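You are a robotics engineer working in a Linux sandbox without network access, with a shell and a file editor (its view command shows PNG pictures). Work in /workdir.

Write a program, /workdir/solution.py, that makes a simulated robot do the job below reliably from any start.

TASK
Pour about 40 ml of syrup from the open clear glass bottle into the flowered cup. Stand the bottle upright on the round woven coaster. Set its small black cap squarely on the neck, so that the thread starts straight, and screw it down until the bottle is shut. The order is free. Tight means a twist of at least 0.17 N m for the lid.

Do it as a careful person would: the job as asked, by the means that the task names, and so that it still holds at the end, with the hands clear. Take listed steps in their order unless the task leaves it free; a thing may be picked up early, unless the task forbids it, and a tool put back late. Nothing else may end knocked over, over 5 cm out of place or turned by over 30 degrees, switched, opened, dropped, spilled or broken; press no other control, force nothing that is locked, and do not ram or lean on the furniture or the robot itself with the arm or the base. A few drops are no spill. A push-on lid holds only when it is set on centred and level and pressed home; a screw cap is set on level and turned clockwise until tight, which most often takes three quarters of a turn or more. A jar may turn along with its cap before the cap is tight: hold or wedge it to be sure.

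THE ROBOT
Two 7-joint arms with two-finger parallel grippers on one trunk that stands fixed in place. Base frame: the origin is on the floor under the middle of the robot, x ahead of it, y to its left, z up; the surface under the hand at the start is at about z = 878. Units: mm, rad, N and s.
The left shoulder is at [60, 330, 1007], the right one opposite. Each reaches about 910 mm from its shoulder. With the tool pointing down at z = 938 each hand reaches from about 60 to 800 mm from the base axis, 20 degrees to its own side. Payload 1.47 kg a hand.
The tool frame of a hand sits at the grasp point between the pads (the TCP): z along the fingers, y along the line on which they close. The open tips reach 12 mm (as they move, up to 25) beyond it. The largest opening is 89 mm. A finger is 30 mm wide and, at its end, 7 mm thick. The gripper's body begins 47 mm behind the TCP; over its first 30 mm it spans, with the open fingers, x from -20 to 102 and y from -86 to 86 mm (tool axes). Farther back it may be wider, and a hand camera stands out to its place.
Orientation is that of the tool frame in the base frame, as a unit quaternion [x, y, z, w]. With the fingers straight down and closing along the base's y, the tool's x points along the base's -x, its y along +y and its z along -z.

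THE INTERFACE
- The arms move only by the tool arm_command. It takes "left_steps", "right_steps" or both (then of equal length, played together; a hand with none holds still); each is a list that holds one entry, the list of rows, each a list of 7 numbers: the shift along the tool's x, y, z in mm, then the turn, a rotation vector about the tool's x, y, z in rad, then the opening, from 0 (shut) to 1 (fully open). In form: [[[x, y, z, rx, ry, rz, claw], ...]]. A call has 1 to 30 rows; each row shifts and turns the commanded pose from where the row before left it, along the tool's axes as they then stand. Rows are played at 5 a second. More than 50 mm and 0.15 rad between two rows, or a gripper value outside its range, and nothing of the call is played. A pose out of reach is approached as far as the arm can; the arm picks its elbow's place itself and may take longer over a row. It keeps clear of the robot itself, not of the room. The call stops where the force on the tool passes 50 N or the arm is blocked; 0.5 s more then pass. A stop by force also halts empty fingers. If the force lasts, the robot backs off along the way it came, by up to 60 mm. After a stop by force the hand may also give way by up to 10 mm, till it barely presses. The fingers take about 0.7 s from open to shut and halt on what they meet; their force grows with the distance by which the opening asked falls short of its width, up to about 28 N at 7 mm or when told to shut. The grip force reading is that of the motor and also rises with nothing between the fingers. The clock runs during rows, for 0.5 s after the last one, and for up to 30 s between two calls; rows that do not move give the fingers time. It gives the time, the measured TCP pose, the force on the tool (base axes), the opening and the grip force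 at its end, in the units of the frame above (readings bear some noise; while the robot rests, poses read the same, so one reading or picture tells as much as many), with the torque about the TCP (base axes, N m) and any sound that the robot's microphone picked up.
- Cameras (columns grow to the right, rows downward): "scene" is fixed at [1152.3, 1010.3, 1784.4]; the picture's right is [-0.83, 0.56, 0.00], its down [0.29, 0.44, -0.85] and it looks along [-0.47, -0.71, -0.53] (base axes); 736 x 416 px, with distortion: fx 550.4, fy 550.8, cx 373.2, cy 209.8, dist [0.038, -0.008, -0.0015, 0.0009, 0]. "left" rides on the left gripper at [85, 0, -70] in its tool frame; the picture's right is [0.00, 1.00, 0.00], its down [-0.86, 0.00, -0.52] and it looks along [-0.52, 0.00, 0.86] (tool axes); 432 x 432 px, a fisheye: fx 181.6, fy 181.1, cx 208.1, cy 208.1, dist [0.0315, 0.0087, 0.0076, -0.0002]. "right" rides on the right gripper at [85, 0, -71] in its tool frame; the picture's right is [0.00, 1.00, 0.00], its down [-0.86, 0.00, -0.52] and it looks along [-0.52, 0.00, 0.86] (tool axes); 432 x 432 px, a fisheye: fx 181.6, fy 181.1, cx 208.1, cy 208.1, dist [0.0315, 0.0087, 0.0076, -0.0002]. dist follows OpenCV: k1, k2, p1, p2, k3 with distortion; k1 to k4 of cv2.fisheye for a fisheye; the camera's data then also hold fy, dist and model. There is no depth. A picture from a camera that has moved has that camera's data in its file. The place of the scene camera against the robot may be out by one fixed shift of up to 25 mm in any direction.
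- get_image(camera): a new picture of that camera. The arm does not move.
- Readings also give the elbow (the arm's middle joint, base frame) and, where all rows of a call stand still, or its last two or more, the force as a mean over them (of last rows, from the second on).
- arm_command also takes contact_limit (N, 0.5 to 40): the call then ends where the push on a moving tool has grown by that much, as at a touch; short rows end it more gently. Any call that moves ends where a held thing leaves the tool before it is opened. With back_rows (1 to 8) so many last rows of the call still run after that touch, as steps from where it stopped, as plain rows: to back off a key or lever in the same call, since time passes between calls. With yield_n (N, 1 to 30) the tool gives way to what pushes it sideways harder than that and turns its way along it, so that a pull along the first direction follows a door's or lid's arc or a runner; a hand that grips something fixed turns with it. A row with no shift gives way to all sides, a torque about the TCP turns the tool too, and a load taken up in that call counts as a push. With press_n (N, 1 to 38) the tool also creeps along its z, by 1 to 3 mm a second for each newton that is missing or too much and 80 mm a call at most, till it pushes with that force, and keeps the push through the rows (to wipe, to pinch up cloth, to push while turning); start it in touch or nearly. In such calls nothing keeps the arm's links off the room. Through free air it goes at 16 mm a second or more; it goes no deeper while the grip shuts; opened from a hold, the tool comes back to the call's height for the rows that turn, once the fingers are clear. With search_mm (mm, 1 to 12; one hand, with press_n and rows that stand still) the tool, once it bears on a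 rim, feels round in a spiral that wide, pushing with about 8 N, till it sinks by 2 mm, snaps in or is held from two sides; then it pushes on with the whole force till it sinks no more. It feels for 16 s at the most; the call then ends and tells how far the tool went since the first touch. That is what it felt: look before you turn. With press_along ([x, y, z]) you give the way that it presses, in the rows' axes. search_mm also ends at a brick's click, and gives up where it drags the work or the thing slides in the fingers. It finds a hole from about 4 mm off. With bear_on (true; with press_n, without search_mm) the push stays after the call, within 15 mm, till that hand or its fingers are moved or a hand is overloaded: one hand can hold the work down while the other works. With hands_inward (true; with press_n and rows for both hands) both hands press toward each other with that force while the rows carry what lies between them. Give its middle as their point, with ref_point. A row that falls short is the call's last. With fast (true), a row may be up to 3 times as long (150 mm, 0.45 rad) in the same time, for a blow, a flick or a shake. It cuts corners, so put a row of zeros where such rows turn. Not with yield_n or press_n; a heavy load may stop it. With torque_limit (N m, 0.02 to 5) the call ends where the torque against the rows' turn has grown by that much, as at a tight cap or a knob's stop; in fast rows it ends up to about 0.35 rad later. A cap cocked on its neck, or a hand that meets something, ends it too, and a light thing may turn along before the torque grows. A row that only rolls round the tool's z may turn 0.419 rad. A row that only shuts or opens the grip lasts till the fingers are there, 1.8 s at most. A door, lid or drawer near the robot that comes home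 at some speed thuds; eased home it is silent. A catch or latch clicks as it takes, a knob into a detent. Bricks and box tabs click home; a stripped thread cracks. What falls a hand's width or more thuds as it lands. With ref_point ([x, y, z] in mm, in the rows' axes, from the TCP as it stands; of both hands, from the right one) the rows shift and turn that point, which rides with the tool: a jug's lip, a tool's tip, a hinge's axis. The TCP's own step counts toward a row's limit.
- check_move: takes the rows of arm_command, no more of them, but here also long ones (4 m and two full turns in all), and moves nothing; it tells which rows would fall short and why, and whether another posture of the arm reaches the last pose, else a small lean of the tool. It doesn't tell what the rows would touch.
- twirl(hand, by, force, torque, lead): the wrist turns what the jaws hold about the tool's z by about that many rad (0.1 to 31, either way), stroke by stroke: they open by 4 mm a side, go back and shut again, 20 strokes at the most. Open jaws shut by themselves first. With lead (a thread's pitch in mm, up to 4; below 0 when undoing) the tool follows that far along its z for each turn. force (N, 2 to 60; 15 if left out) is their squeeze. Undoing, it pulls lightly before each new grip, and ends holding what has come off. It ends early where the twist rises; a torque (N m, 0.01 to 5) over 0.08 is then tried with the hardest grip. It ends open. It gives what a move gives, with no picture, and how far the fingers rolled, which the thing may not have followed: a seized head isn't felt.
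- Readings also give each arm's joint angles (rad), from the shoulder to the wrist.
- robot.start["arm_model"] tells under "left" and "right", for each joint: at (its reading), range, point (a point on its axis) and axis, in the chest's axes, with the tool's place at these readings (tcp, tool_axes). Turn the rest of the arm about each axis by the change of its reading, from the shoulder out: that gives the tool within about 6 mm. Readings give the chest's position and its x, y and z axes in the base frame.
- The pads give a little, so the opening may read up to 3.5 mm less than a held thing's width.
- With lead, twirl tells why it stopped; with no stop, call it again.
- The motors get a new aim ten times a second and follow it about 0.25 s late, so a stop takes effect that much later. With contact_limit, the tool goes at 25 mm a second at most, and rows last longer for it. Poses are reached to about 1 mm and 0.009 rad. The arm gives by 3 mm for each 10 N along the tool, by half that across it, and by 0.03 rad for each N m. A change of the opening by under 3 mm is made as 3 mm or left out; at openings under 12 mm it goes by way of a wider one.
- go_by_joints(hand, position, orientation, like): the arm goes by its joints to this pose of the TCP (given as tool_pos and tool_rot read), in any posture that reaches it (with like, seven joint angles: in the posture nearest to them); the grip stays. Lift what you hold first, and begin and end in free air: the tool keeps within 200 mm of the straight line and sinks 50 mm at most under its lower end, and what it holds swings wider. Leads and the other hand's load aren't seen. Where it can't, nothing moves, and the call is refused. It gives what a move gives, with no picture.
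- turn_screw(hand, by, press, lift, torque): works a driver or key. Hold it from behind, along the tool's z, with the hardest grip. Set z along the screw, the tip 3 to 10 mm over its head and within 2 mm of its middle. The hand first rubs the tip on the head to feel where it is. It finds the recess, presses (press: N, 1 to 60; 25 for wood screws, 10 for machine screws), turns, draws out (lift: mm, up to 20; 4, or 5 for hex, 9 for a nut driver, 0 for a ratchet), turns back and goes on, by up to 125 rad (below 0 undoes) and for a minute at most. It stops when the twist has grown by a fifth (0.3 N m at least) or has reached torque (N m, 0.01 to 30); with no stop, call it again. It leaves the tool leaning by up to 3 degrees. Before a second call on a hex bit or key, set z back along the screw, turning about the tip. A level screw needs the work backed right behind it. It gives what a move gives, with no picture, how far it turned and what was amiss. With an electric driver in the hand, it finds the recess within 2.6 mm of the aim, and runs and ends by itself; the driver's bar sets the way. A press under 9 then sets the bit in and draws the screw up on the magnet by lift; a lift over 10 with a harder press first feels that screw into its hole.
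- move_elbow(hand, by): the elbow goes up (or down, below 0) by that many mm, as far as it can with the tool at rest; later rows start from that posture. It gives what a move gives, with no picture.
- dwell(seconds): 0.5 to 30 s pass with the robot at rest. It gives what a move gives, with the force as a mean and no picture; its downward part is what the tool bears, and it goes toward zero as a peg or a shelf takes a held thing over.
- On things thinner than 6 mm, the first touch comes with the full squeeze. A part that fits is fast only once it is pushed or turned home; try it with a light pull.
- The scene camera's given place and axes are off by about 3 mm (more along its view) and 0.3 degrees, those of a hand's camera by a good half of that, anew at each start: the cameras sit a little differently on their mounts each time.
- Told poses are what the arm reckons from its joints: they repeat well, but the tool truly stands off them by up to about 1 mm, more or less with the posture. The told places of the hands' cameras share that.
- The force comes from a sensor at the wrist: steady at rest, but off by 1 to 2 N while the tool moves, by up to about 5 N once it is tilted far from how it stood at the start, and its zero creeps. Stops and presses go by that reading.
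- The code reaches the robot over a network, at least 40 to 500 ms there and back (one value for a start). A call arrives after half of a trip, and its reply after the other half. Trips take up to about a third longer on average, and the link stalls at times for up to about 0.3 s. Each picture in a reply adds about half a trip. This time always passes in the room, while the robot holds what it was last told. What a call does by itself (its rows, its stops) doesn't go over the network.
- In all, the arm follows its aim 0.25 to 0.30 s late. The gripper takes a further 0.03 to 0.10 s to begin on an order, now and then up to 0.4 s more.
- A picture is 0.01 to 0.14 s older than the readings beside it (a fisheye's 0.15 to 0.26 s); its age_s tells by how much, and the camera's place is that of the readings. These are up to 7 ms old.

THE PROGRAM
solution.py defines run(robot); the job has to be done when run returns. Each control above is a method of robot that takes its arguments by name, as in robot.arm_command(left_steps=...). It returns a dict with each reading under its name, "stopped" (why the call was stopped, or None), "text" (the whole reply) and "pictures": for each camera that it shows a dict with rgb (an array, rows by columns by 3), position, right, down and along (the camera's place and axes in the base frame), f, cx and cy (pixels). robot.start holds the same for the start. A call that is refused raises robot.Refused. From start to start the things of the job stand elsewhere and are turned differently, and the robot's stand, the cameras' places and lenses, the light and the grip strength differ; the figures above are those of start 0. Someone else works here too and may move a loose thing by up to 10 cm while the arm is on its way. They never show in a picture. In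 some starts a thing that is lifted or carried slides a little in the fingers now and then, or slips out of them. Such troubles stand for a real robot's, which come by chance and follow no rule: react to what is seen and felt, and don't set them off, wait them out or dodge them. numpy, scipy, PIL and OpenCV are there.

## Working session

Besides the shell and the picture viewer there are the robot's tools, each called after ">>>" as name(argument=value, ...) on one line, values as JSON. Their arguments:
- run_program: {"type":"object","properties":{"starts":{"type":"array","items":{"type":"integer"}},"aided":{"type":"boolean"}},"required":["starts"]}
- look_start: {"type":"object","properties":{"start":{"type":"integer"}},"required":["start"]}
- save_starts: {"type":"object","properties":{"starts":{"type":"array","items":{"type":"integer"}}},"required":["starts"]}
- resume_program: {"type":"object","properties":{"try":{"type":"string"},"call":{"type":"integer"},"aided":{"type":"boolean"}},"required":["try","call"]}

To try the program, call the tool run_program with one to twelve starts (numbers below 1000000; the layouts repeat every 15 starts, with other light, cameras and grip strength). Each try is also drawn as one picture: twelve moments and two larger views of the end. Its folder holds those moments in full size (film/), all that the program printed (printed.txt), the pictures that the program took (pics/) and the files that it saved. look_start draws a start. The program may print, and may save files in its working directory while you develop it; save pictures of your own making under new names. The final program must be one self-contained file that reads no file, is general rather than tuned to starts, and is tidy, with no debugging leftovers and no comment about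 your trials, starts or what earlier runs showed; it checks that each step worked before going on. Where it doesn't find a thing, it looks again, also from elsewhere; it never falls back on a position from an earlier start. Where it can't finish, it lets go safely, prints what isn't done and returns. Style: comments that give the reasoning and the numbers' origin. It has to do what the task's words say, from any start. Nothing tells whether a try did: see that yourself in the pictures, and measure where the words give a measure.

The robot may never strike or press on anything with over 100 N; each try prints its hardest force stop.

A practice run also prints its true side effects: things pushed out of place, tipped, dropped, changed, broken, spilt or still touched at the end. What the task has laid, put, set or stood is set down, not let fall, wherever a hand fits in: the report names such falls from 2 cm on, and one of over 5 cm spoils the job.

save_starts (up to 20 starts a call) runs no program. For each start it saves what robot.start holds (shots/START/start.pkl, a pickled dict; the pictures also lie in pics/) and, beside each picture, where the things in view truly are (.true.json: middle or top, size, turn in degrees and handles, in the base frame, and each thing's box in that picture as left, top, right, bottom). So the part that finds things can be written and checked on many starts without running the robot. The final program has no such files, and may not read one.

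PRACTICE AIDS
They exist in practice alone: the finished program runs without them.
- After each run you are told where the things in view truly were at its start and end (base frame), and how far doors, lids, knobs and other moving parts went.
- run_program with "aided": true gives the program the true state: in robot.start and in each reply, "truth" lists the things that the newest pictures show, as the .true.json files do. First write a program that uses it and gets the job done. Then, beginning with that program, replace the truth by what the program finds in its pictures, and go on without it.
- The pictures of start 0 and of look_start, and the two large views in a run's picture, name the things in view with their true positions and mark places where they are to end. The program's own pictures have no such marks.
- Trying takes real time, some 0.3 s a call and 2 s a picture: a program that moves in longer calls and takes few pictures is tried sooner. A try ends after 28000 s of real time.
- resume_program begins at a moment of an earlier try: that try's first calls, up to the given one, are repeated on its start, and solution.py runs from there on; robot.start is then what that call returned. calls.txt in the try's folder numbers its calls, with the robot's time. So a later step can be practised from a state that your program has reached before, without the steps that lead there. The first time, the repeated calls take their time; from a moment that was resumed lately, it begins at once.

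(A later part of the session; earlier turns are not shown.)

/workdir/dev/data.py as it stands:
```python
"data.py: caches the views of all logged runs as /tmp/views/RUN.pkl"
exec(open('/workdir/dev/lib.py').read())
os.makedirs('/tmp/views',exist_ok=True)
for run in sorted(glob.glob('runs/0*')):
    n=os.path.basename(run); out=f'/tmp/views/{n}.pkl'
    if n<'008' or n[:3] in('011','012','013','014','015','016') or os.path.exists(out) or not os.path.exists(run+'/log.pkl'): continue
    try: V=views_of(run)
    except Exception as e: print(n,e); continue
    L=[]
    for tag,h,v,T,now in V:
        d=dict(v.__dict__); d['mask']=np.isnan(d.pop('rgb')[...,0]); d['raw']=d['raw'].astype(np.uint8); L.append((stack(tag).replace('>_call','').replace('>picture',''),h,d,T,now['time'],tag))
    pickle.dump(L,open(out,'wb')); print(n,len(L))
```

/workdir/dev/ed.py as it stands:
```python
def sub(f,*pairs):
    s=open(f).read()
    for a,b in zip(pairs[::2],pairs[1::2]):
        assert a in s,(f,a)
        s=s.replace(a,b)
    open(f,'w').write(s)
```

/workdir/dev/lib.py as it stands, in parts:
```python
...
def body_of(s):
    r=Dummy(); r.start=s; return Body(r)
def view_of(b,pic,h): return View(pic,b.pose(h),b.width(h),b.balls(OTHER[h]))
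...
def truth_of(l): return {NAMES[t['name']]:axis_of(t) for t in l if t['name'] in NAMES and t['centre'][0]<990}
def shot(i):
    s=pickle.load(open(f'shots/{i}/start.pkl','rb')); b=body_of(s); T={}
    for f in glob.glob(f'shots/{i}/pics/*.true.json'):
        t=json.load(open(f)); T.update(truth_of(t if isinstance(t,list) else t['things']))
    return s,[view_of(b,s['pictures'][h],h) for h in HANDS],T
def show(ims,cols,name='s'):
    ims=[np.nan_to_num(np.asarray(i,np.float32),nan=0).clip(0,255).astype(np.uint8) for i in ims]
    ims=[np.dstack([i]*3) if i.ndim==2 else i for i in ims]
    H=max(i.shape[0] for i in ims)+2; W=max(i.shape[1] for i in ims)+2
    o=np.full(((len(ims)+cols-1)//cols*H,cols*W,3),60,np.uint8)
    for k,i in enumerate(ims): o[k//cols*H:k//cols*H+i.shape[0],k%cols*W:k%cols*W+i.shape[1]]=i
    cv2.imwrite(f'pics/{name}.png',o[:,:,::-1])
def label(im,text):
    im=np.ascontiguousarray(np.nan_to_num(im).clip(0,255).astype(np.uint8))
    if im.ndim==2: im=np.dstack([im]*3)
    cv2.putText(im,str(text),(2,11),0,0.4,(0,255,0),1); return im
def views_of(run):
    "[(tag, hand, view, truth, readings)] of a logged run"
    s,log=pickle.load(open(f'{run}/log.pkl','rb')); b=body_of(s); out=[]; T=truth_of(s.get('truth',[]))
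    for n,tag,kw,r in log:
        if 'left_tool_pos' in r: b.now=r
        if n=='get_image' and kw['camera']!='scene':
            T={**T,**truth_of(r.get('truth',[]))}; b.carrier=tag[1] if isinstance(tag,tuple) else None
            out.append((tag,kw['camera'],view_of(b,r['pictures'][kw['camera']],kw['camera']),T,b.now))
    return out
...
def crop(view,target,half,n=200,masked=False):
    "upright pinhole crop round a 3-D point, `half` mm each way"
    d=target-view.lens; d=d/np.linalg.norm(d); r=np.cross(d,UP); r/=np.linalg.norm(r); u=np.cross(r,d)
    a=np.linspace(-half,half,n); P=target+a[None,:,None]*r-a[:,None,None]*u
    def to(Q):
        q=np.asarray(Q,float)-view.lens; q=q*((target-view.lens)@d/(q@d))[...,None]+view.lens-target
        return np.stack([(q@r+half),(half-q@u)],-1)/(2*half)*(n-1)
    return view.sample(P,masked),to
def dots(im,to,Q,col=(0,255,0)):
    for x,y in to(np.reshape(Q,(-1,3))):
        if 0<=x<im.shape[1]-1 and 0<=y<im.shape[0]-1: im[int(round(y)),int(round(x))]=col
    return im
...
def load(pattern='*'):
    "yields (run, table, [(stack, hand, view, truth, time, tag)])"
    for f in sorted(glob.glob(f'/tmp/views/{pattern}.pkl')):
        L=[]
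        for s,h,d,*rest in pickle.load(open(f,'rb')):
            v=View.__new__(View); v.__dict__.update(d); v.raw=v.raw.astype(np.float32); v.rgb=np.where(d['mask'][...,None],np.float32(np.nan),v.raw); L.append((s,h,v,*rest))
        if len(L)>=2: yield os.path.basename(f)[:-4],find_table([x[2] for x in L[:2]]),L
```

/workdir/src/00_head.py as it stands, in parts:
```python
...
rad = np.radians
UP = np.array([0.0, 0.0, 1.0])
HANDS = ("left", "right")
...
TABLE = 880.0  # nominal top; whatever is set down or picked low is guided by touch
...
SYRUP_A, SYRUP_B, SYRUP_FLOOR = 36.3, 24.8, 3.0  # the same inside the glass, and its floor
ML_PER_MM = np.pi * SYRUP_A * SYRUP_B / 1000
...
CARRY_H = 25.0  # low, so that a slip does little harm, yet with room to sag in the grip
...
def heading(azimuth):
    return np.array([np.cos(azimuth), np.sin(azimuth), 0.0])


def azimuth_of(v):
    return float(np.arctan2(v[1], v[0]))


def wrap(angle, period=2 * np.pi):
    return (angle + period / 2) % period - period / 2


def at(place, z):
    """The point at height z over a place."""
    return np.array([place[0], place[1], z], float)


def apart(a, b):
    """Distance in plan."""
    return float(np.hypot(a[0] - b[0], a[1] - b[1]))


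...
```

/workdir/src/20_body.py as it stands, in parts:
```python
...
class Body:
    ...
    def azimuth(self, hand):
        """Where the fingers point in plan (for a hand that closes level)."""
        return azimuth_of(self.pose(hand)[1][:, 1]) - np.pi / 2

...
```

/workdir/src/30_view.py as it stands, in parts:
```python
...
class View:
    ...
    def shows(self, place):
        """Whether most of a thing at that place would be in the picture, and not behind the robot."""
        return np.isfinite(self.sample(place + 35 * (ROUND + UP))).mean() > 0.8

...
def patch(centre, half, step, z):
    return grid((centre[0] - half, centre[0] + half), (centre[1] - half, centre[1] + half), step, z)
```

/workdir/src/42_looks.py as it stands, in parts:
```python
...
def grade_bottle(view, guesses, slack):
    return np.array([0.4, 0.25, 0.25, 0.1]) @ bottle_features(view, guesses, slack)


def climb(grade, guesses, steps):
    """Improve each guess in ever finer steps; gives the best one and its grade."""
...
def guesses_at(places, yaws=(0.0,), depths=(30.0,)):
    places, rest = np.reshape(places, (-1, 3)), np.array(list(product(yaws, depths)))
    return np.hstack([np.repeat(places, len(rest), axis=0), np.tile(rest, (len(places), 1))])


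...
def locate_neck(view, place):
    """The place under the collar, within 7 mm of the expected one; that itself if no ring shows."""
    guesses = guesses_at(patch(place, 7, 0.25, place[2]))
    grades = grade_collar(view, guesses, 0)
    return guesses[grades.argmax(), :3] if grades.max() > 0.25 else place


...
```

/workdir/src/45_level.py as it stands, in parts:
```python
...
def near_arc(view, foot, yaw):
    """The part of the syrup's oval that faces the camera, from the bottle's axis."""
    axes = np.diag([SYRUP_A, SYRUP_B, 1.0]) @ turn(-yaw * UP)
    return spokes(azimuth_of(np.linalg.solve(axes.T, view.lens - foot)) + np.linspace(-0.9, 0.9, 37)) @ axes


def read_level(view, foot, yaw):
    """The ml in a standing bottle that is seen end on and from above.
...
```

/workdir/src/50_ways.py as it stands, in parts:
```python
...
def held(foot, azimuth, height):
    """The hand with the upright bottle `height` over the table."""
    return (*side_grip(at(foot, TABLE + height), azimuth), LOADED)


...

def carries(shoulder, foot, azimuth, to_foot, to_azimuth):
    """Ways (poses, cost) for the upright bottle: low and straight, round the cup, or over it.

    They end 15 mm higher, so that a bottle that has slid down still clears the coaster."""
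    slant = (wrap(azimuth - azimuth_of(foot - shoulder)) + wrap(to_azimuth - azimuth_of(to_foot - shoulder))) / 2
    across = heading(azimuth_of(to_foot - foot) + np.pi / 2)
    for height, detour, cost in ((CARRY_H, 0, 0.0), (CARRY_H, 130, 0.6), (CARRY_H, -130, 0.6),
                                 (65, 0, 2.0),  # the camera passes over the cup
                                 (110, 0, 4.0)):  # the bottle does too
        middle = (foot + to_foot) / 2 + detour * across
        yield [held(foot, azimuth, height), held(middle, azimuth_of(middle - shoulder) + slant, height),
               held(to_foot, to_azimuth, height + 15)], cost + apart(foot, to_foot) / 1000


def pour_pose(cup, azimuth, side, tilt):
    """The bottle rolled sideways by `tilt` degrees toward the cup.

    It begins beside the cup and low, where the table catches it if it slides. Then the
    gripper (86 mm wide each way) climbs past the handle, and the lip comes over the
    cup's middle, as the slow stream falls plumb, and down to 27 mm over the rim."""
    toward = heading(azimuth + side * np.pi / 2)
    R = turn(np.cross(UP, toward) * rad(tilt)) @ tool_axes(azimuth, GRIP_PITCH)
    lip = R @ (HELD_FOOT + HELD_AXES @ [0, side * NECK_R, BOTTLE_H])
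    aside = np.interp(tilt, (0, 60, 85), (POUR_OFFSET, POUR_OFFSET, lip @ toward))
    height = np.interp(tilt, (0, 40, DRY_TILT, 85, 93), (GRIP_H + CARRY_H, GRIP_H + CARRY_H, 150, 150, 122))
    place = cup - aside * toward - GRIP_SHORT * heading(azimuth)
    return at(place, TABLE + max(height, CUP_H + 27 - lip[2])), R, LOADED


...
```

>>> run_program(starts=[30,36,37,38], aided=true)

```text
start 30: the program ran to its end; ended at 522 s after 271 calls; force stops 0; side effects: none; picture: runs/025_start30/film.png
truly, at the start (base frame, mm): syrup bottle middle [902.0, 121.0, 971.0], turned -55.0 degrees; floral cup middle [458.0, 348.0, 914.0], turned 83.0 degrees; woven coaster middle [361.0, -11.0, 883.0], turned 139.0 degrees; lid middle [530.0, 0.0, 891.0], turned -90.0 degrees
truly, at the end (base frame, mm): syrup bottle middle [364.0, -18.0, 977.0], turned -21.0 degrees; floral cup middle [458.0, 348.0, 914.0], turned 83.0 degrees; woven coaster middle [361.0, -11.0, 883.0], turned 139.0 degrees; lid middle [364.0, -18.0, 1061.0], turned 23.0 degrees
truly, parts that move: salt mill top turns from 0 (shut) to 360 (open) degrees: 0 at the start, 0 to 0 on the way, 0 at the end; turntable turns from 0 (shut) to 360 (open) degrees: 0 at the start, 0 to 0 on the way, 0 at the end
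0.0 ml poured, 102.8 ml left.
41.9 ml poured, 60.9 ml left.
  216 430.4 cap>screw_cap twirl the twist at the wrist rose to the torque asked for {'fingers rolled': 4.59, 'strokes': 4} 
calls 271 time 521.9

start 36: the program ran to its end; ended at 310 s after 180 calls; force stops 0; side effects: none; picture: runs/025_start36/film.png
truly, at the start (base frame, mm): syrup bottle middle [494.0, -184.0, 971.0], turned -52.0 degrees; floral cup middle [697.0, 186.0, 914.0], turned 41.0 degrees; woven coaster middle [515.0, 24.0, 883.0], turned 5.0 degrees; lid middle [580.0, -200.0, 891.0], turned -90.0 degrees
truly, at the end (base frame, mm): syrup bottle middle [521.0, 24.0, 977.0], turned -26.0 degrees; floral cup middle [697.0, 186.0, 914.0], turned 41.0 degrees; woven coaster middle [515.0, 24.0, 883.0], turned 5.0 degrees; lid middle [521.0, 24.0, 1061.0], turned 28.0 degrees
truly, parts that move: salt mill top turns from 0 (shut) to 360 (open) degrees: 0 at the start, 0 to 0 on the way, 0 at the end; turntable turns from 0 (shut) to 360 (open) degrees: 0 at the start, 0 to 0 on the way, 0 at the end
The bottle slid 26 mm in the fingers.
0.0 ml poured, 109.4 ml left.
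40.0 ml poured, 69.4 ml left.
The bottle slid 25 mm in the fingers.
  151 237.8 cap>seat_cap>play arm_command stopped in row 8 (right hand): it sank and bears again, or is held from two sides; the commanded pose is now the measured one {'the right tool went since the first touch': [-0.5, -2.4, -15.2]} 
  154 273.8 cap>screw_cap twirl the twist at the wrist rose to the torque asked for {'fingers rolled': 4.241, 'strokes': 4} 
calls 180 time 310.3

start 37: the program ran to its end; ended at 404 s after 208 calls; force stops 0; side effects: none; picture: runs/025_start37/film.png
truly, at the start (base frame, mm): syrup bottle middle [759.0, 76.0, 971.0], turned -122.0 degrees; floral cup middle [658.0, 292.0, 914.0], turned -28.0 degrees; woven coaster middle [476.0, -67.0, 883.0], turned 167.0 degrees; lid middle [580.0, -150.0, 891.0], turned -90.0 degrees
truly, at the end (base frame, mm): syrup bottle middle [475.0, -69.0, 977.0], turned 167.0 degrees; floral cup middle [658.0, 292.0, 914.0], turned -28.0 degrees; woven coaster middle [476.0, -67.0, 883.0], turned 167.0 degrees; lid middle [475.0, -69.0, 1061.0], turned 35.0 degrees
truly, parts that move: salt mill top turns from 0 (shut) to 360 (open) degrees: 0 at the start, 0 to 0 on the way, 0 at the end; turntable turns from 0 (shut) to 360 (open) degrees: 0 at the start, 0 to 0 on the way, 0 at the end
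0.0 ml poured, 107.4 ml left.
36.6 ml poured, 70.8 ml left.
39.0 ml poured, 68.4 ml left.
  182 363.7 cap>screw_cap twirl the twist at the wrist rose to the torque asked for {'fingers rolled': 4.416, 'strokes': 4} 
calls 208 time 403.8

start 38: the program ran to its end; ended at 494 s after 269 calls; force stops 0; side effects: syrup bottle tipped; picture: runs/025_start38/film.png
truly, at the start (base frame, mm): syrup bottle middle [771.0, -39.0, 971.0], turned -71.0 degrees; floral cup middle [678.0, 75.0, 914.0], turned 99.0 degrees; woven coaster middle [347.0, -55.0, 883.0], turned 137.0 degrees; lid middle [530.0, -100.0, 891.0], turned -90.0 degrees
truly, at the end (base frame, mm): syrup bottle middle [756.0, 51.0, 906.0], turned -49.0 degrees; floral cup middle [676.0, 75.0, 914.0], turned 98.0 degrees; woven coaster middle [347.0, -55.0, 883.0], turned 137.0 degrees
truly, parts that move: salt mill top turns from 0 (shut) to 360 (open) degrees: 0 at the start, 0 to 0 on the way, 0 at the end; turntable turns from 0 (shut) to 360 (open) degrees: 0 at the start, 0 to 0 on the way, 0 at the end
0.0 ml poured, 85.5 ml left.
32.7 ml poured, 52.8 ml left.
38.5 ml poured, 47.0 ml left.
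  154 293.0 cap>bring_bottle>carry>move>play arm_command stopped in row 5 (left hand): the held thing left the tool; the commanded pose is now the measured one {} 
Setback: the left hand did not arrive (stopped in row 5 (left hand): the held thing left the tool; the commanded pose is now the measured one).
Setback: no clear way for the arm.
Setback: no clear way for the arm.
Setback: no clear way for the arm.
Setback: no clear way for the arm.
Setback: no clear way for the arm.
Traceback (most recent call last):
  File "solution.py", line 1514, in run
    try: _run(robot)
         ~~~~^^^^^^^
  File "solution.py", line 1485, in run
    job.attempt(step)
    ~~~~~~~~~~~^^^^^^
  File "solution.py", line 1478, in attempt
    raise GiveUp("too many setbacks")
<run_path>.GiveUp: too many setbacks
calls 269 time 493.9
```

View /workdir/runs/025_start38/film.png

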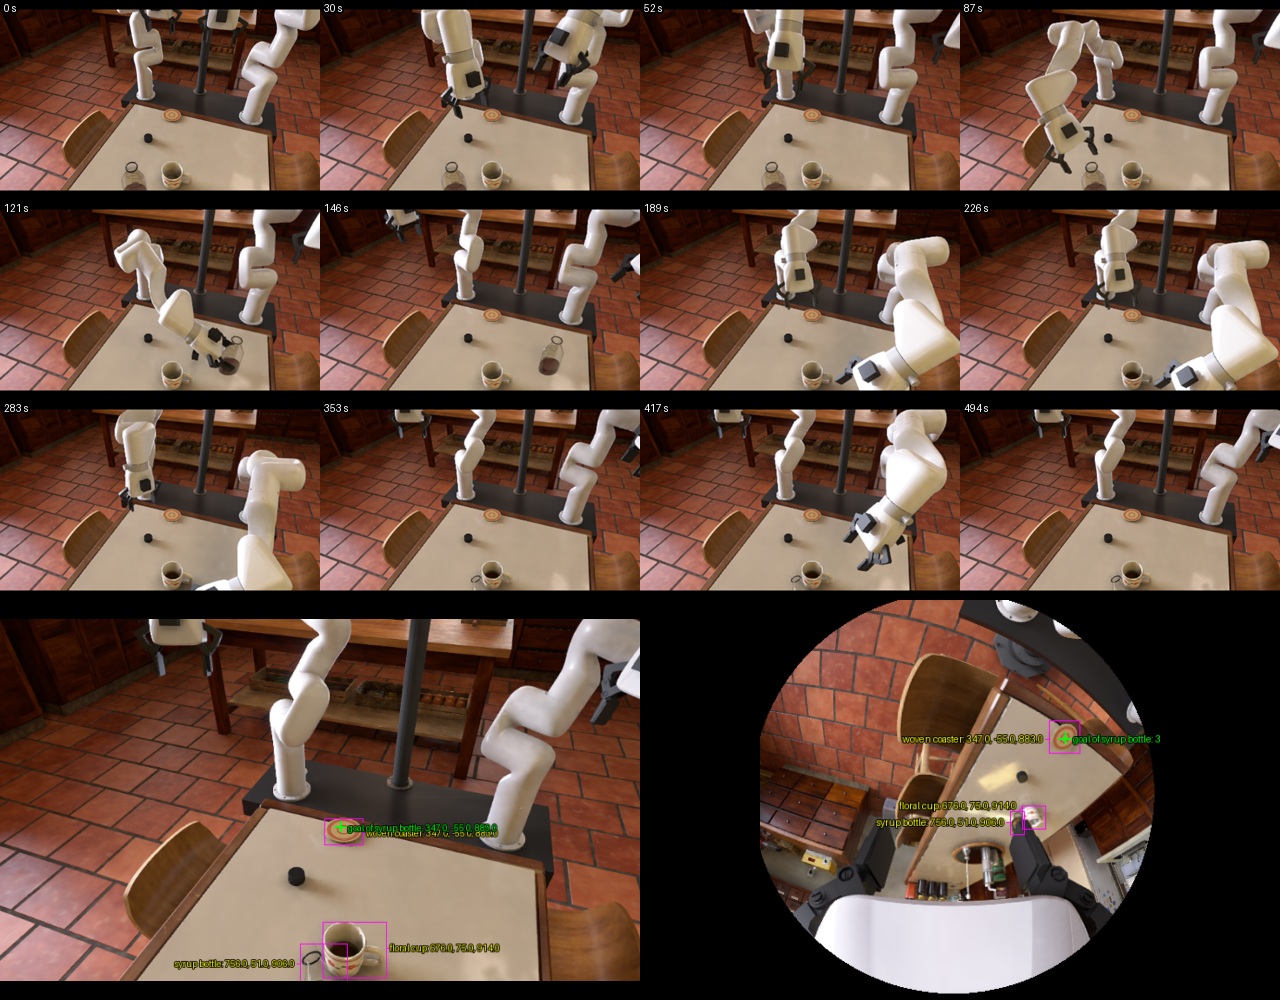

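```bash
cd /workdir && cat dev/tr.py; python3 dev/tr.py runs/025_start38 125 175
```

```text
exec(open('/workdir/dev/lib.py').read())
s,log=pickle.load(open(f'{sys.argv[1]}/log.pkl','rb')); lo,hi=(int(a) for a in sys.argv[2:4]); last=None; T={}
for i,(n,tag,kw,r) in enumerate(log,1):
    ch=''
    for k,t in truth_of(r.get('truth',[])).items():
        v=(t['centre'],t['yaw'],t['tilt'])
        if T.get(k)!=v: ch+=f' {k}{[int(x) for x in t["centre"]]}y{t["yaw"]:.0f}t{t["tilt"]}'; T[k]=v
    if lo<=i<=hi and (ch or n not in('dwell','check_move')):
        h=kw.get('hand') or kw.get('camera') or ('left' if 'left_steps' in kw else 'right')
        print(i,r.get('time',''),tag[0].replace('>_call','').replace('>move>play','')[-22:],n[:6],h[0],np.array(r.get(h+'_tool_pos',[])).round(),r.get(h+'_grip_width',''),r.get(h+'_finger_force',''),r.get(h+'_contact_force',''),'STOP' if r.get('stopped') else '',ch)
126  >pulse>observe>picture get_im r []     
127 254.0 pour>pulse arm_co l [ 786.  123. 1030.] 52.0 26.9 [1.3, 0.7, -0.7]   bottle[776, 110, 1034]y-58t76
128 259.3 ulse>roll_upright>play arm_co l [809. 135. 980.] 51.7 26.1 [0.8, 0.0, -1.0]   bottle[811, 131, 991]y-50t2
129 262.3 se>set_down>lower>play arm_co l [809. 135. 961.] 51.7 26.2 [1.0, -0.1, 1.4] STOP  bottle[812, 131, 972]y-50t2
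130 263.6 gauge>regrip>grip>play arm_co l [809. 135. 961.] 88.7 0.0 [0.8, 0.1, 1.0]   bottle[813, 129, 971]y-50t0
131 265.2 pour>gauge>regrip arm_co l [ 783.  180. 1020.] 88.7 0.0 [0.8, 0.0, 0.8]  
132 266.2 >gauge>regrip>close_in arm_co l [ 784.  180. 1046.] 88.7 0.1 [1.0, -0.1, 0.6]  
134  ose_in>observe>picture get_im l []     
135 269.3 >gauge>regrip>close_in arm_co l [ 784.  180. 1033.] 88.7 0.1 [0.6, 0.0, 0.9]  
137  ose_in>observe>picture get_im l []     
138 272.4 >gauge>regrip>close_in arm_co l [ 783.  179. 1021.] 88.7 0.0 [0.7, 0.0, 1.0]  
140  ose_in>observe>picture get_im l []     
141 276.6 >regrip>shut_on_bottle arm_co l [810. 137. 954.] 88.7 0.0 [1.0, 0.1, 0.7]  
142 278.5 ut_on_bottle>grip>play arm_co l [810. 136. 954.] 51.7 27.5 [0.9, 0.0, 1.0]   bottle[814, 130, 972]y-50t0
143 279.5 recover>grip>play arm_co r [ 532.  -35. 1094.] 88.7 0.1 [-1.1, -3.4, 0.1]  
145 283.1 e_vantage>go_to_one_of arm_co r [ 508. -124. 1057.] 88.7 0.1 [0.2, -0.2, -0.1]  
147  p>look>observe>picture get_im r []     
149 287.9 ttle>park>go_to_one_of arm_co r [ 380. -400. 1250.] 88.7 0.1 [0.0, -1.0, 0.2]  
151 289.6 ottle>carry>lift>carry arm_co l [810. 136. 979.] 51.7 27.3 [1.0, 0.2, -1.3]   bottle[814, 129, 997]y-50t0
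153  tle>carry>lift>picture get_im l []     
154 293.0 cap>bring_bottle>carry arm_co l [ 809.  137. 1027.] 0.0 15.0 [0.4, 0.4, 1.4] STOP  bottle[829, 104, 975]y-54t11
155 294.6 over>release>grip>play arm_co l [ 809.  137. 1027.] 88.7 0.0 [0.9, 0.2, 0.8]   bottle[759, 49, 914]y-51t87 cup[679, 55, 914]y98t0
156 296.6 recover>release>shift arm_co l [ 766.  212. 1077.] 88.7 0.1 [0.8, 0.1, 0.8]   bottle[756, 51, 906]y-49t90 cup[678, 55, 914]y98t0
157 297.6 recover>grip>play arm_co r [ 380. -400. 1250.] 88.7 0.2 [0.0, -1.3, -0.1]  
159 301.5 e_vantage>go_to_one_of arm_co r [ 472. -128. 1047.] 88.7 0.1 [-0.4, -1.7, 0.4]  
161  p>look>observe>picture get_im r []     
163 306.1 ttle>park>go_to_one_of arm_co r [ 380. -400. 1251.] 88.7 0.0 [0.2, -1.7, -0.6]  
165 309.4 e_vantage>go_to_one_of arm_co l [ 735.  264. 1093.] 88.7 0.0 [0.6, -0.2, 1.1]  
167  e>look>observe>picture get_im l []     
169 314.1 e_vantage>go_to_one_of arm_co l [ 736.  263. 1093.] 88.7 0.1 [0.6, -0.3, 0.5]  
171  e>look>observe>picture get_im l []     
173 319.5 e_vantage>go_to_one_of arm_co l [ 688.  219. 1093.] 88.7 0.0 [1.0, -0.1, 1.1]  
175  e>look>observe>picture get_im l []     
```

```bash
cd /workdir && cat > dev/chk.py <<'E'
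"chk.py RUNS...: errors of the noted places after each picture, and a sheet of the level readings"
exec(open('/workdir/dev/lib.py').read())
ims=[]
for run in sys.argv[1:]:
    s,log=pickle.load(open(f'{run}/log.pkl','rb')); b=body_of(s); T=truth_of(s.get('truth',[])); print(run); G=[]
    for i,(n,tag,kw,r) in enumerate(log):
        if 'left_tool_pos' in r: b.now=r
        if n!='get_image': continue
        T={**T,**truth_of(r.get('truth',[]))}; h=kw['camera']
        after=log[min(i+1,len(log)-1)][1][2]; was=tag[2]; st=tag[0].replace('>picture','').replace('>_call','')
        ch={k:(v[:2]-T[k]['centre'][:2]).round(1).tolist() for k,v in after.items() if k in T and (k not in was or apart(v,was[k])>1e-6)}
        if 'gauge' in st:
            b.carrier=None; v=view_of(b,r['pictures'][h],h); foot=after['bottle']
            yaw=rad(T['bottle']['yaw']) if 'bottle' in T else b.azimuth(h); lv=read_level(v,foot,b.azimuth(h)); ch['ml']=round(lv,1); G.append((v,foot,b.azimuth(h),lv))
            if len(G)==3:
                v,foot,yaw,lv=G[1]; im,to=crop(v,foot+30*UP,60,200); im=label(im*1.2,f'{run[-4:]} '+' '.join('%.0f'%g[3] for g in G))
                arc=near_arc(v,foot,yaw)[::4]; dots(im,to,foot+SYRUP_FLOOR*UP+arc); dots(im,to,foot+(SYRUP_FLOOR+lv/ML_PER_MM)*UP-arc,(0,255,255)); ims.append(im); G=[]
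        if os.environ.get('V'): print('  ',i+1,b.now['time'],st[-48:],h[0],ch)
show(ims,6)
E
V=1 python3 dev/chk.py runs/025_start30 runs/025_start36 runs/025_start37; python3 dev/chk.py runs/025_*
```

```text
runs/025_start30
   6 9.9 survey l {}
   12 20.5 survey r {'cup': [-1.9, 4.1], 'bottle': [-3.5, -3.8], 'cap': [-4.8, 1.8], 'coaster': [-2.2, 0.8]}
   17 31.4 pour>look>observe r {'cup': [-0.4, 0.4]}
   23 41.7 g_bottle>take_bottle>inspect_bottle>look>observe l {'bottle': [-6.2, 2.2]}
   29 56.8 g_bottle>take_bottle>inspect_bottle>look>observe l {'bottle': [-7.8, -1.2]}
   38 85.6 >bring_bottle>take_bottle>grasp>close_in>observe l {'bottle': [-8.0, 3.2]}
   41 89.7 >bring_bottle>take_bottle>grasp>close_in>observe l {'bottle': [-3.2, 3.2]}
   47 97.9 pour>bring_bottle>take_bottle>carry>lift l {}
   55 116.0 g_bottle>take_bottle>inspect_bottle>look>observe l {'bottle': [-5.1, 4.0]}
   59 121.7 g_bottle>take_bottle>inspect_bottle>look>observe l {'bottle': [-5.8, 2.0]}
   66 135.1 >bring_bottle>take_bottle>grasp>close_in>observe l {'bottle': [-5.8, 5.0]}
   69 138.9 >bring_bottle>take_bottle>grasp>close_in>observe l {'bottle': [-4.6, 2.0]}
   75 147.4 pour>bring_bottle>carry>lift l {}
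   84 167.8 pour>gauge>regrip>close_in>observe l {'bottle': [-3.1, 3.2], 'ml': np.float64(102.9)}
   87 171.0 pour>gauge>regrip>close_in>observe l {'bottle': [-2.6, 3.5], 'ml': np.float64(101.9)}
   90 174.1 pour>gauge>regrip>close_in>observe l {'bottle': [-2.6, 4.5], 'ml': np.float64(101.5)}
   95 181.2 pour>pulse>lift l {}
   98 187.3 pour>pulse>observe r {'cup': [-0.1, -0.1]}
   106 207.7 pour>gauge>regrip>close_in>observe l {'bottle': [-2.6, 3.6], 'ml': np.float64(60.4)}
   109 210.9 pour>gauge>regrip>close_in>observe l {'bottle': [-2.6, 4.1], 'ml': np.float64(59.6)}
   112 214.0 pour>gauge>regrip>close_in>observe l {'bottle': [-2.8, 4.1], 'ml': np.float64(59.4)}
   119 224.9 cap>look>observe r {'cap': [-1.2, -0.5]}
   127 237.9 g_bottle>take_bottle>inspect_bottle>look>observe l {'bottle': [-6.3, 1.4]}
   131 242.9 g_bottle>take_bottle>inspect_bottle>look>observe l {'bottle': [-7.1, 0.4]}
   138 265.6 >bring_bottle>take_bottle>grasp>close_in>observe r {'bottle': [-0.1, -0.9]}
   141 269.6 >bring_bottle>take_bottle>grasp>close_in>observe r {'bottle': [-0.8, -0.6]}
   147 278.3 cap>bring_bottle>take_bottle>carry>lift r {}
   158 304.6 g_bottle>take_bottle>inspect_bottle>look>observe l {'bottle': [-4.6, 3.3]}
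   162 310.5 g_bottle>take_bottle>inspect_bottle>look>observe l {'bottle': [-5.6, 1.5]}
   169 322.8 >bring_bottle>take_bottle>grasp>close_in>observe l {'bottle': [-2.8, 5.8]}
   172 326.6 >bring_bottle>take_bottle>grasp>close_in>observe l {'bottle': [-2.8, 3.0]}
   178 334.7 cap>bring_bottle>carry>lift l {}
   186 353.8 cap>regrip>close_in>observe l {'bottle': [-3.4, -0.0]}
   192 364.6 cap>pick_cap>look>observe r {'cap': [-0.5, -1.8]}
   199 375.9 cap>pick_cap>observe r {'cap': [1.2, 0.8]}
   206 386.9 cap>pick_cap r {}
   209 391.2 cap>seat_cap r {}
   226 442.6 stand_on_coaster>look>observe r {'coaster': [2.2, -4.8]}
   238 463.9 g_bottle>take_bottle>inspect_bottle>look>observe r {'bottle': [0.1, -0.0]}
   242 469.8 g_bottle>take_bottle>inspect_bottle>look>observe r {'bottle': [0.1, 0.5]}
   249 483.4 >bring_bottle>take_bottle>grasp>close_in>observe l {'bottle': [-4.4, 1.2]}
   252 487.3 >bring_bottle>take_bottle>grasp>close_in>observe l {'bottle': [-2.7, -0.0]}
   258 495.0 stand_on_coaster>bring_bottle>carry>lift l {}
   262 504.3 stand_on_coaster>observe l {'coaster': [-4.5, -0.5]}
   267 513.1 stand_on_coaster>observe l {'bottle': [-4.5, 1.8]}
runs/025_start36
   6 9.4 survey l {}
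   11 18.0 survey r {'cup': [2.5, 2.5], 'bottle': [-9.0, 0.8], 'cap': [-9.2, 3.2], 'coaster': [-7.8, 1.2]}
   16 28.4 pour>look>observe r {'cup': [1.2, 2.8]}
   22 37.5 g_bottle>take_bottle>inspect_bottle>look>observe r {'bottle': [1.0, 3.0]}
   26 42.0 g_bottle>take_bottle>inspect_bottle>look>observe r {'bottle': [1.2, 1.8]}
   33 58.3 >bring_bottle>take_bottle>grasp>close_in>observe l {'bottle': [-6.8, 5.2]}
   36 61.7 >bring_bottle>take_bottle>grasp>close_in>observe l {'bottle': [-9.0, 3.0]}
   42 70.2 pour>bring_bottle>carry>lift l {}
   48 76.1 >bring_bottle>carry>lift>regrip>close_in>observe l {'bottle': [-6.8, 3.9]}
   53 82.9 pour>bring_bottle>carry>lift l {}
   63 104.2 pour>gauge>regrip>close_in>observe l {'bottle': [-5.9, -4.1], 'ml': np.float64(107.0)}
   66 107.1 pour>gauge>regrip>close_in>observe l {'bottle': [-4.7, -6.3], 'ml': np.float64(108.7)}
   69 109.9 pour>gauge>regrip>close_in>observe l {'bottle': [-5.2, -6.6], 'ml': np.float64(107.1)}
   74 116.5 pour>pulse>lift l {}
   77 122.3 pour>pulse>observe r {}
   85 140.4 pour>gauge>regrip>close_in>observe l {'bottle': [-6.2, -4.1], 'ml': np.float64(65.1)}
   88 143.1 pour>gauge>regrip>close_in>observe l {'bottle': [-5.7, -4.4], 'ml': np.float64(68.1)}
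   91 145.7 pour>gauge>regrip>close_in>observe l {'bottle': [-5.5, -5.6], 'ml': np.float64(66.9)}
   98 155.0 cap>look>observe r {'cap': [0.8, 1.2]}
   104 161.2 cap>bring_bottle>carry>lift l {}
   110 167.2 >bring_bottle>carry>lift>regrip>close_in>observe l {'bottle': [-5.7, -6.0]}
   115 173.6 cap>bring_bottle>carry>lift l {}
   123 190.8 cap>regrip>close_in>observe l {'bottle': [-7.1, 4.6]}
   129 200.0 cap>pick_cap>look>observe r {'cap': [0.5, 2.0]}
   136 209.8 cap>pick_cap>observe r {'cap': [-1.2, 1.8]}
   143 219.5 cap>pick_cap r {}
   146 224.1 cap>seat_cap r {}
   162 283.6 stand_on_coaster>look>observe r {'coaster': [-1.2, 2.0]}
   168 289.7 stand_on_coaster>bring_bottle>carry>lift l {}
   171 294.2 stand_on_coaster>observe l {'coaster': [-10.2, 1.2]}
   176 302.3 stand_on_coaster>observe l {'bottle': [-10.9, 0.7]}
runs/025_start37
   6 9.9 survey l {}
   11 19.2 survey r {'cup': [-0.8, -0.7], 'bottle': [-2.5, 1.0], 'cap': [-2.0, 3.0], 'coaster': [-0.8, -2.0]}
   16 29.6 pour>look>observe r {'cup': [0.2, -2.2]}
   22 39.3 g_bottle>take_bottle>inspect_bottle>look>observe l {'bottle': [0.0, 0.8]}
   26 43.8 g_bottle>take_bottle>inspect_bottle>look>observe l {'bottle': [-0.5, 0.5]}
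   33 72.6 >bring_bottle>take_bottle>grasp>close_in>observe r {'bottle': [0.5, 0.2]}
   36 76.4 >bring_bottle>take_bottle>grasp>close_in>observe r {'bottle': [0.0, -0.8]}
   42 83.8 pour>bring_bottle>take_bottle>carry>lift r {}
   52 107.3 g_bottle>take_bottle>inspect_bottle>look>observe r {'bottle': [-0.3, -1.4]}
   56 112.0 g_bottle>take_bottle>inspect_bottle>look>observe r {'bottle': [-0.3, -1.7]}
   63 128.3 >bring_bottle>take_bottle>grasp>close_in>observe l {'bottle': [-1.8, -0.4]}
   66 132.3 >bring_bottle>take_bottle>grasp>close_in>observe l {'bottle': [-0.3, 1.3]}
   72 140.4 pour>bring_bottle>carry>lift l {}
   81 160.9 pour>gauge>regrip>close_in>observe l {'bottle': [-2.0, 0.0], 'ml': np.float64(108.0)}
   84 164.0 pour>gauge>regrip>close_in>observe l {'bottle': [-2.2, 0.5], 'ml': np.float64(106.6)}
   87 167.1 pour>gauge>regrip>close_in>observe l {'bottle': [-1.5, 0.0], 'ml': np.float64(107.4)}
   92 174.4 pour>pulse>lift l {}
   95 180.6 pour>pulse>observe r {}
   103 200.2 pour>gauge>regrip>close_in>observe l {'bottle': [-2.8, -0.0], 'ml': np.float64(70.7)}
   106 203.2 pour>gauge>regrip>close_in>observe l {'bottle': [-2.6, -0.0], 'ml': np.float64(69.8)}
   109 206.2 pour>gauge>regrip>close_in>observe l {'bottle': [-2.3, -0.0], 'ml': np.float64(71.6)}
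   114 213.4 pour>pulse>lift l {}
   117 219.7 pour>pulse>observe r {}
   125 238.7 pour>gauge>regrip>close_in>observe l {'bottle': [-3.2, 0.7], 'ml': np.float64(68.3)}
   128 242.1 pour>gauge>regrip>close_in>observe l {'bottle': [-2.2, 0.7], 'ml': np.float64(67.7)}
   131 245.1 pour>gauge>regrip>close_in>observe l {'bottle': [-2.2, 0.4], 'ml': np.float64(69.1)}
   138 256.5 cap>look>observe r {'cap': [-1.5, -1.5]}
   144 262.7 cap>bring_bottle>carry>lift l {}
   152 286.6 cap>regrip>close_in>observe l {'bottle': [0.4, 0.2]}
   158 296.9 cap>pick_cap>look>observe r {'cap': [-1.2, -1.5]}
   165 308.9 cap>pick_cap>observe r {'cap': [0.5, -2.0]}
   172 320.4 cap>pick_cap r {}
   175 325.0 cap>seat_cap r {}
   190 373.2 stand_on_coaster>look>observe r {'coaster': [-0.5, -2.2]}
   196 380.3 stand_on_coaster>bring_bottle>carry>lift l {}
   199 386.5 stand_on_coaster>observe l {'coaster': [-0.8, -1.0]}
   204 395.2 stand_on_coaster>observe l {'bottle': [0.4, 0.6]}
runs/025_start30
runs/025_start36
runs/025_start37
runs/025_start38
```

View /workdir/pics/s.png

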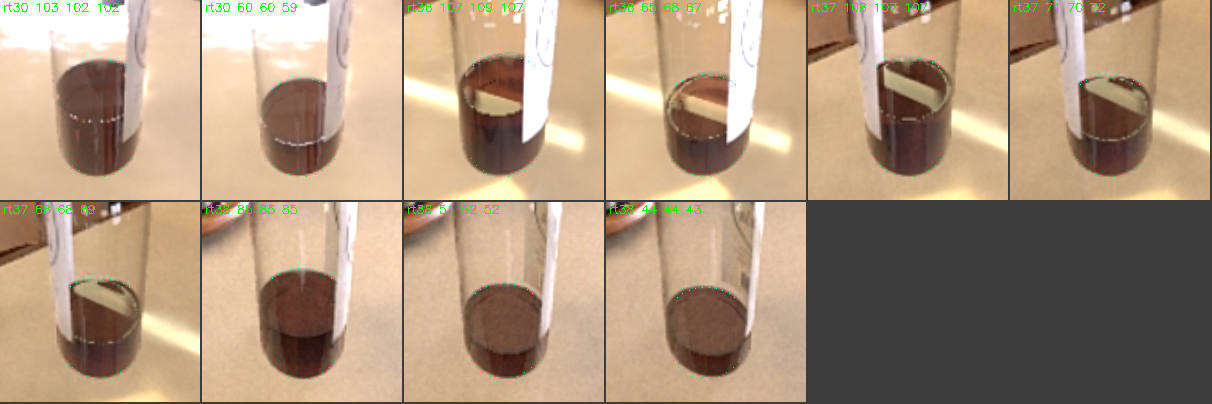

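```bash
cd /workdir && python3 dev/data.py && ls /tmp/views && cat > dev/v7.py <<'E'
exec(open('/workdir/dev/lib.py').read())
for name,table,L in load(sys.argv[1]):
    out={'left':[], 'right':[]}
    for s,h,v,T,t,tag in L:
        if 'close_in' not in s or 'bottle' not in T: continue
        tb=T['bottle']; P=at(tb['centre'],TABLE)
        if abs(tb['centre'][2]-971)>2 or tb['tilt']>2 or apart(v.lens,P)>200: continue
        g0=guesses_at(P,[rad(tb['yaw']),rad(tb['yaw'])+np.pi],(20,35)); a=heading(azimuth_of(P-v.lens)); side=np.cross(UP,a)
        f=lambda g,sl:grade_bottle(v,g,sl)
        g1,s1=climb(f,g0,(4,4,0,0.3,6))
        best=(-1,)
        for dz in np.arange(-8,8.1,1):
            g=g1.copy(); ray=g1[:3]-v.lens; g[:3]+=ray*dz/ray[2]
            g2,s2=climb(f,g[None],(1,1,0,0.05,1))
            if s2>best[0]: best=(s2,g2)
        s2,g2=best
        out[h].append([(g1[:3]-P)@a,(g1[:3]-P)@side,s1,(g2[:3]-P)@a,(g2[:3]-P)@side,g2[2]-TABLE,s2])
    for h in HANDS:
        if out[h]: o=np.array(out[h]); print(name,h,len(o),o.mean(0),o.std(0)[[0,3]])
E
python3 dev/v7.py '02[015]*'; python3 dev/v7.py '01[789]*'
```

```text
022_start25 6
023_start25 6
024_start26 4
025_start30 45
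025_start36 31
025_start37 37
025_start38 49
008_start0.pkl
008_start1.pkl
008_start2.pkl
009_start6.pkl
010_start1.pkl
010_start13.pkl
017_start16.pkl
017_start19.pkl
018_start16.pkl
018_start19.pkl
019_start16.pkl
020_start15.pkl
020_start17.pkl
020_start18.pkl
020_start20.pkl
021_start21.pkl
021_start22.pkl
021_start23.pkl
021_start24.pkl
021_start25.pkl
021_start26.pkl
021_start27.pkl
021_start28.pkl
021_start29.pkl
021_start33.pkl
022_start25.pkl
023_start25.pkl
024_start26.pkl
025_start30.pkl
025_start36.pkl
025_start37.pkl
025_start38.pkl
020_start15 left 13 [-0.81 -1.18  0.48 -1.27 -1.03  0.38  0.48] [0.9  1.11]
020_start17 left 11 [ 0.99  1.13  0.51  3.55  1.43 -2.    0.52] [0.42 1.29]
020_start17 right 1 [ 2.4  -1.8   0.54  3.7  -1.55 -1.    0.55] [0. 0.]
020_start18 left 8 [ 2.8   0.26  0.49  3.17  0.33 -0.25  0.49] [0.5  0.73]
020_start18 right 1 [-1.8  -2.1   0.54  1.86 -2.28 -3.    0.57] [0. 0.]
020_start20 left 11 [-6.03 -1.96  0.48 -1.09 -2.04 -4.    0.5 ] [0.38 2.34]
020_start20 right 1 [ 3.99 -1.97  0.65  4.26 -2.04  0.    0.65] [0. 0.]
021_start21 left 5 [ 3.73 -0.14  0.54  4.48 -0.21 -0.6   0.54] [0.27 0.49]
021_start22 left 5 [-1.27 -0.6   0.54 -1.41 -0.73  0.    0.54] [0.48 1.94]
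021_start22 right 1 [-2.89 -1.5   0.47 -2.19 -1.54 -1.    0.48] [0. 0.]
021_start23 left 6 [-1.93  0.08  0.44  1.15  0.18 -2.5   0.46] [0.75 2.83]
021_start23 right 2 [-1.72  1.24  0.44  0.03  1.2  -1.5   0.46] [0.51 0.11]
021_start24 left 6 [ 1.63  1.44  0.49  2.57  1.26 -0.83  0.5 ] [0.41 3.99]
021_start24 right 1 [ 2.06  2.83  0.49 -3.02  2.6   4.    0.51] [0. 0.]
021_start25 left 5 [3.43 0.64 0.48 2.65 0.92 0.8  0.49] [0.41 1.44]
021_start25 right 1 [-1.3  -1.54  0.37  1.77 -1.96 -3.    0.41] [0. 0.]
021_start26 left 11 [ 2.1   0.32  0.5  -1.89  0.03  3.18  0.52] [0.57 4.41]
021_start27 left 5 [-2.07 -0.6   0.5   1.5  -0.71 -2.8   0.53] [0.32 1.75]
021_start27 right 1 [ 0.66 -0.24  0.52  0.72 -0.36  0.    0.52] [0. 0.]
021_start28 left 9 [-2.58 -2.19  0.56  2.62 -2.75 -4.22  0.6 ] [0.4  1.82]
021_start29 left 5 [ 1.48 -0.55  0.51  5.22 -0.81 -3.    0.53] [0.37 1.02]
021_start29 right 1 [-1.35  1.82  0.58 -1.21  1.83  0.    0.58] [0. 0.]
021_start33 left 5 [-5.04 -2.23  0.49 -3.85 -2.27 -1.    0.49] [0.46 0.58]
021_start33 right 1 [ 0.56  2.29  0.58 -3.15  2.3   3.    0.6 ] [0. 0.]
025_start30 left 11 [-3.16 -2.48  0.51  0.41 -2.11 -3.45  0.54] [0.77 3.99]
025_start30 right 1 [-0.78  0.8   0.53 -0.51  0.54 -1.    0.54] [0. 0.]
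025_start36 left 10 [-7.68 -1.91  0.52 -4.32 -1.42 -3.3   0.55] [0.58 1.23]
025_start37 left 11 [-1.4   1.49  0.5   0.36  1.34 -2.09  0.54] [0.76 2.68]
025_start37 right 1 [-0.62 -0.42  0.5   0.88 -0.51 -1.    0.5 ] [0. 0.]
025_start38 left 10 [-0.23 -0.98  0.58  0.25 -1.1  -0.6   0.61] [0.72 2.49]
025_start38 right 1 [2.91 0.31 0.49 2.4  0.06 0.   0.49] [0. 0.]
018_start16 left 6 [-1.44 -1.29  0.5   3.   -1.67 -3.5   0.51] [0.48 3.12]
018_start19 left 7 [ 2.21 -1.95  0.52  4.11 -1.93 -1.57  0.53] [0.57 1.06]
019_start16 left 1 [-1.93 -2.1   0.49  8.67 -1.61 -8.    0.51] [0. 0.]
```

```bash
cd /workdir && python3 - <<'E'
exec(open('dev/ed.py').read())
s=open('src/50_ways.py').read()
a=s.index('def carries('); b=s.index('def pour_pose(')
s=s[:a]+'''def carries(shoulder, foot, azimuth, to_foot, to_azimuth):
    """Ways (poses, cost) for the upright bottle: straight, or round things, but never over them.

    They end 15 mm higher, so that a bottle that has slid down still clears the coaster."""
    slants = wrap(azimuth - azimuth_of(foot - shoulder)), wrap(to_azimuth - azimuth_of(to_foot - shoulder))
    sideways = heading(azimuth_of(to_foot - foot) + np.pi / 2)
    for shares, detour in [((0.5,), d) for d in (0, 120, -120)] + [((0.1, 0.9), d) for d in (110, -110, 200, -200)]:
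        corners = [(foot + share * (to_foot - foot) + detour * sideways, np.interp(share, (0, 1), slants))
                   for share in shares]
        way = [held(corner, azimuth_of(corner - shoulder) + slant, CARRY_H) for corner, slant in corners]
        yield ([held(foot, azimuth, CARRY_H), *way, held(to_foot, to_azimuth, CARRY_H + 15)],
               len(shares) * abs(detour) / 200 + apart(foot, to_foot) / 1000)


'''+s[b:]
open('src/50_ways.py','w').write(s)
sub('src/42_looks.py','''within 7 mm of the expected one; that itself if no ring shows."""
    guesses = guesses_at(patch(place, 7, 0.25, place[2]))''','''within 14 mm of the expected one; that itself if no ring shows."""
    guesses = guesses_at(patch(place, 14, 0.25, place[2]))''')
E
grep -n "def gap" -A14 src/10_arm.py | head -5; dev/f2.sh 'range(0,15,2)' 'range(1,15,2)' '[0]'
```

```text
105:def gap_to_posts(centres, radii, posts):
106-    """Smallest gap between each set of balls and the posts."""
107-    gap = np.full(len(centres), np.inf)
108-    for post in posts:
109-        aside = np.linalg.norm(centres[..., :2] - post.place[:2], axis=-1) - post.radius
0 0 None cpu 12 sim 284 pics 32 [('l', 52), ('l', 52), ('l', 52), ('l', 52), ('l', 52)] 90 [] 
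2 0 None cpu 30 sim 303 pics 37 [('r', 53), ('l', 52), ('l', 52), ('l', 52), ('l', 52), ('l', 52)] 90 [] 
4 0 None cpu 34 sim 325 pics 37 [('l', 73), ('l', 52), ('l', 52), ('l', 52), ('l', 52), ('l', 52)] 90 [] 
6 0 None cpu 15 sim 257 pics 32 [('l', 52), ('l', 52), ('l', 52), ('l', 52), ('l', 52)] 90 [] 
8 0 None cpu 33 sim 329 pics 37 [('r', 64), ('l', 52), ('l', 52), ('l', 52), ('l', 52), ('l', 52)] 75 [] 
10 0 None cpu 31 sim 303 pics 37 [('r', 52), ('l', 52), ('l', 52), ('l', 52), ('l', 52), ('l', 52)] 90 [] 
12 0 None cpu 110 sim 103 pics 20 0 0 ['pour>bring_bottle>take_bottle>begin'] GIVEUP
14 0 None cpu 33 sim 306 pics 37 [('r', 53), ('l', 52), ('l', 52), ('l', 52), ('l', 52), ('l', 52)] 90 [] 
1 0 None cpu 13 sim 257 pics 32 [('l', 52), ('l', 52), ('l', 52), ('l', 52), ('l', 52)] 90 [] 
3 0 None cpu 34 sim 305 pics 37 [('r', 52), ('l', 52), ('l', 52), ('l', 52), ('l', 52), ('l', 52)] 90 [] 
5 0 None cpu 33 sim 313 pics 37 [('r', 58), ('l', 52), ('l', 52), ('l', 52), ('l', 52), ('l', 52)] 75 [] 
7 0 None cpu 40 sim 306 pics 38 [('r', 52), ('l', 52), ('l', 52), ('l', 52), ('l', 52), ('l', 52)] 90 ['pour>bring_bottle>take_bottle>carry'] 
9 0 None cpu 29 sim 319 pics 37 [('r', 64), ('l', 52), ('l', 52), ('l', 52), ('l', 52), ('l', 52)] 90 [] 
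11 0 None cpu 12 sim 280 pics 32 [('l', 52), ('l', 52), ('l', 52), ('l', 52), ('l', 52)] 90 [] 
13 0 None cpu 13 sim 258 pics 32 [('l', 52), ('l', 52), ('l', 52), ('l', 52), ('l', 52)] 90 [] 
```

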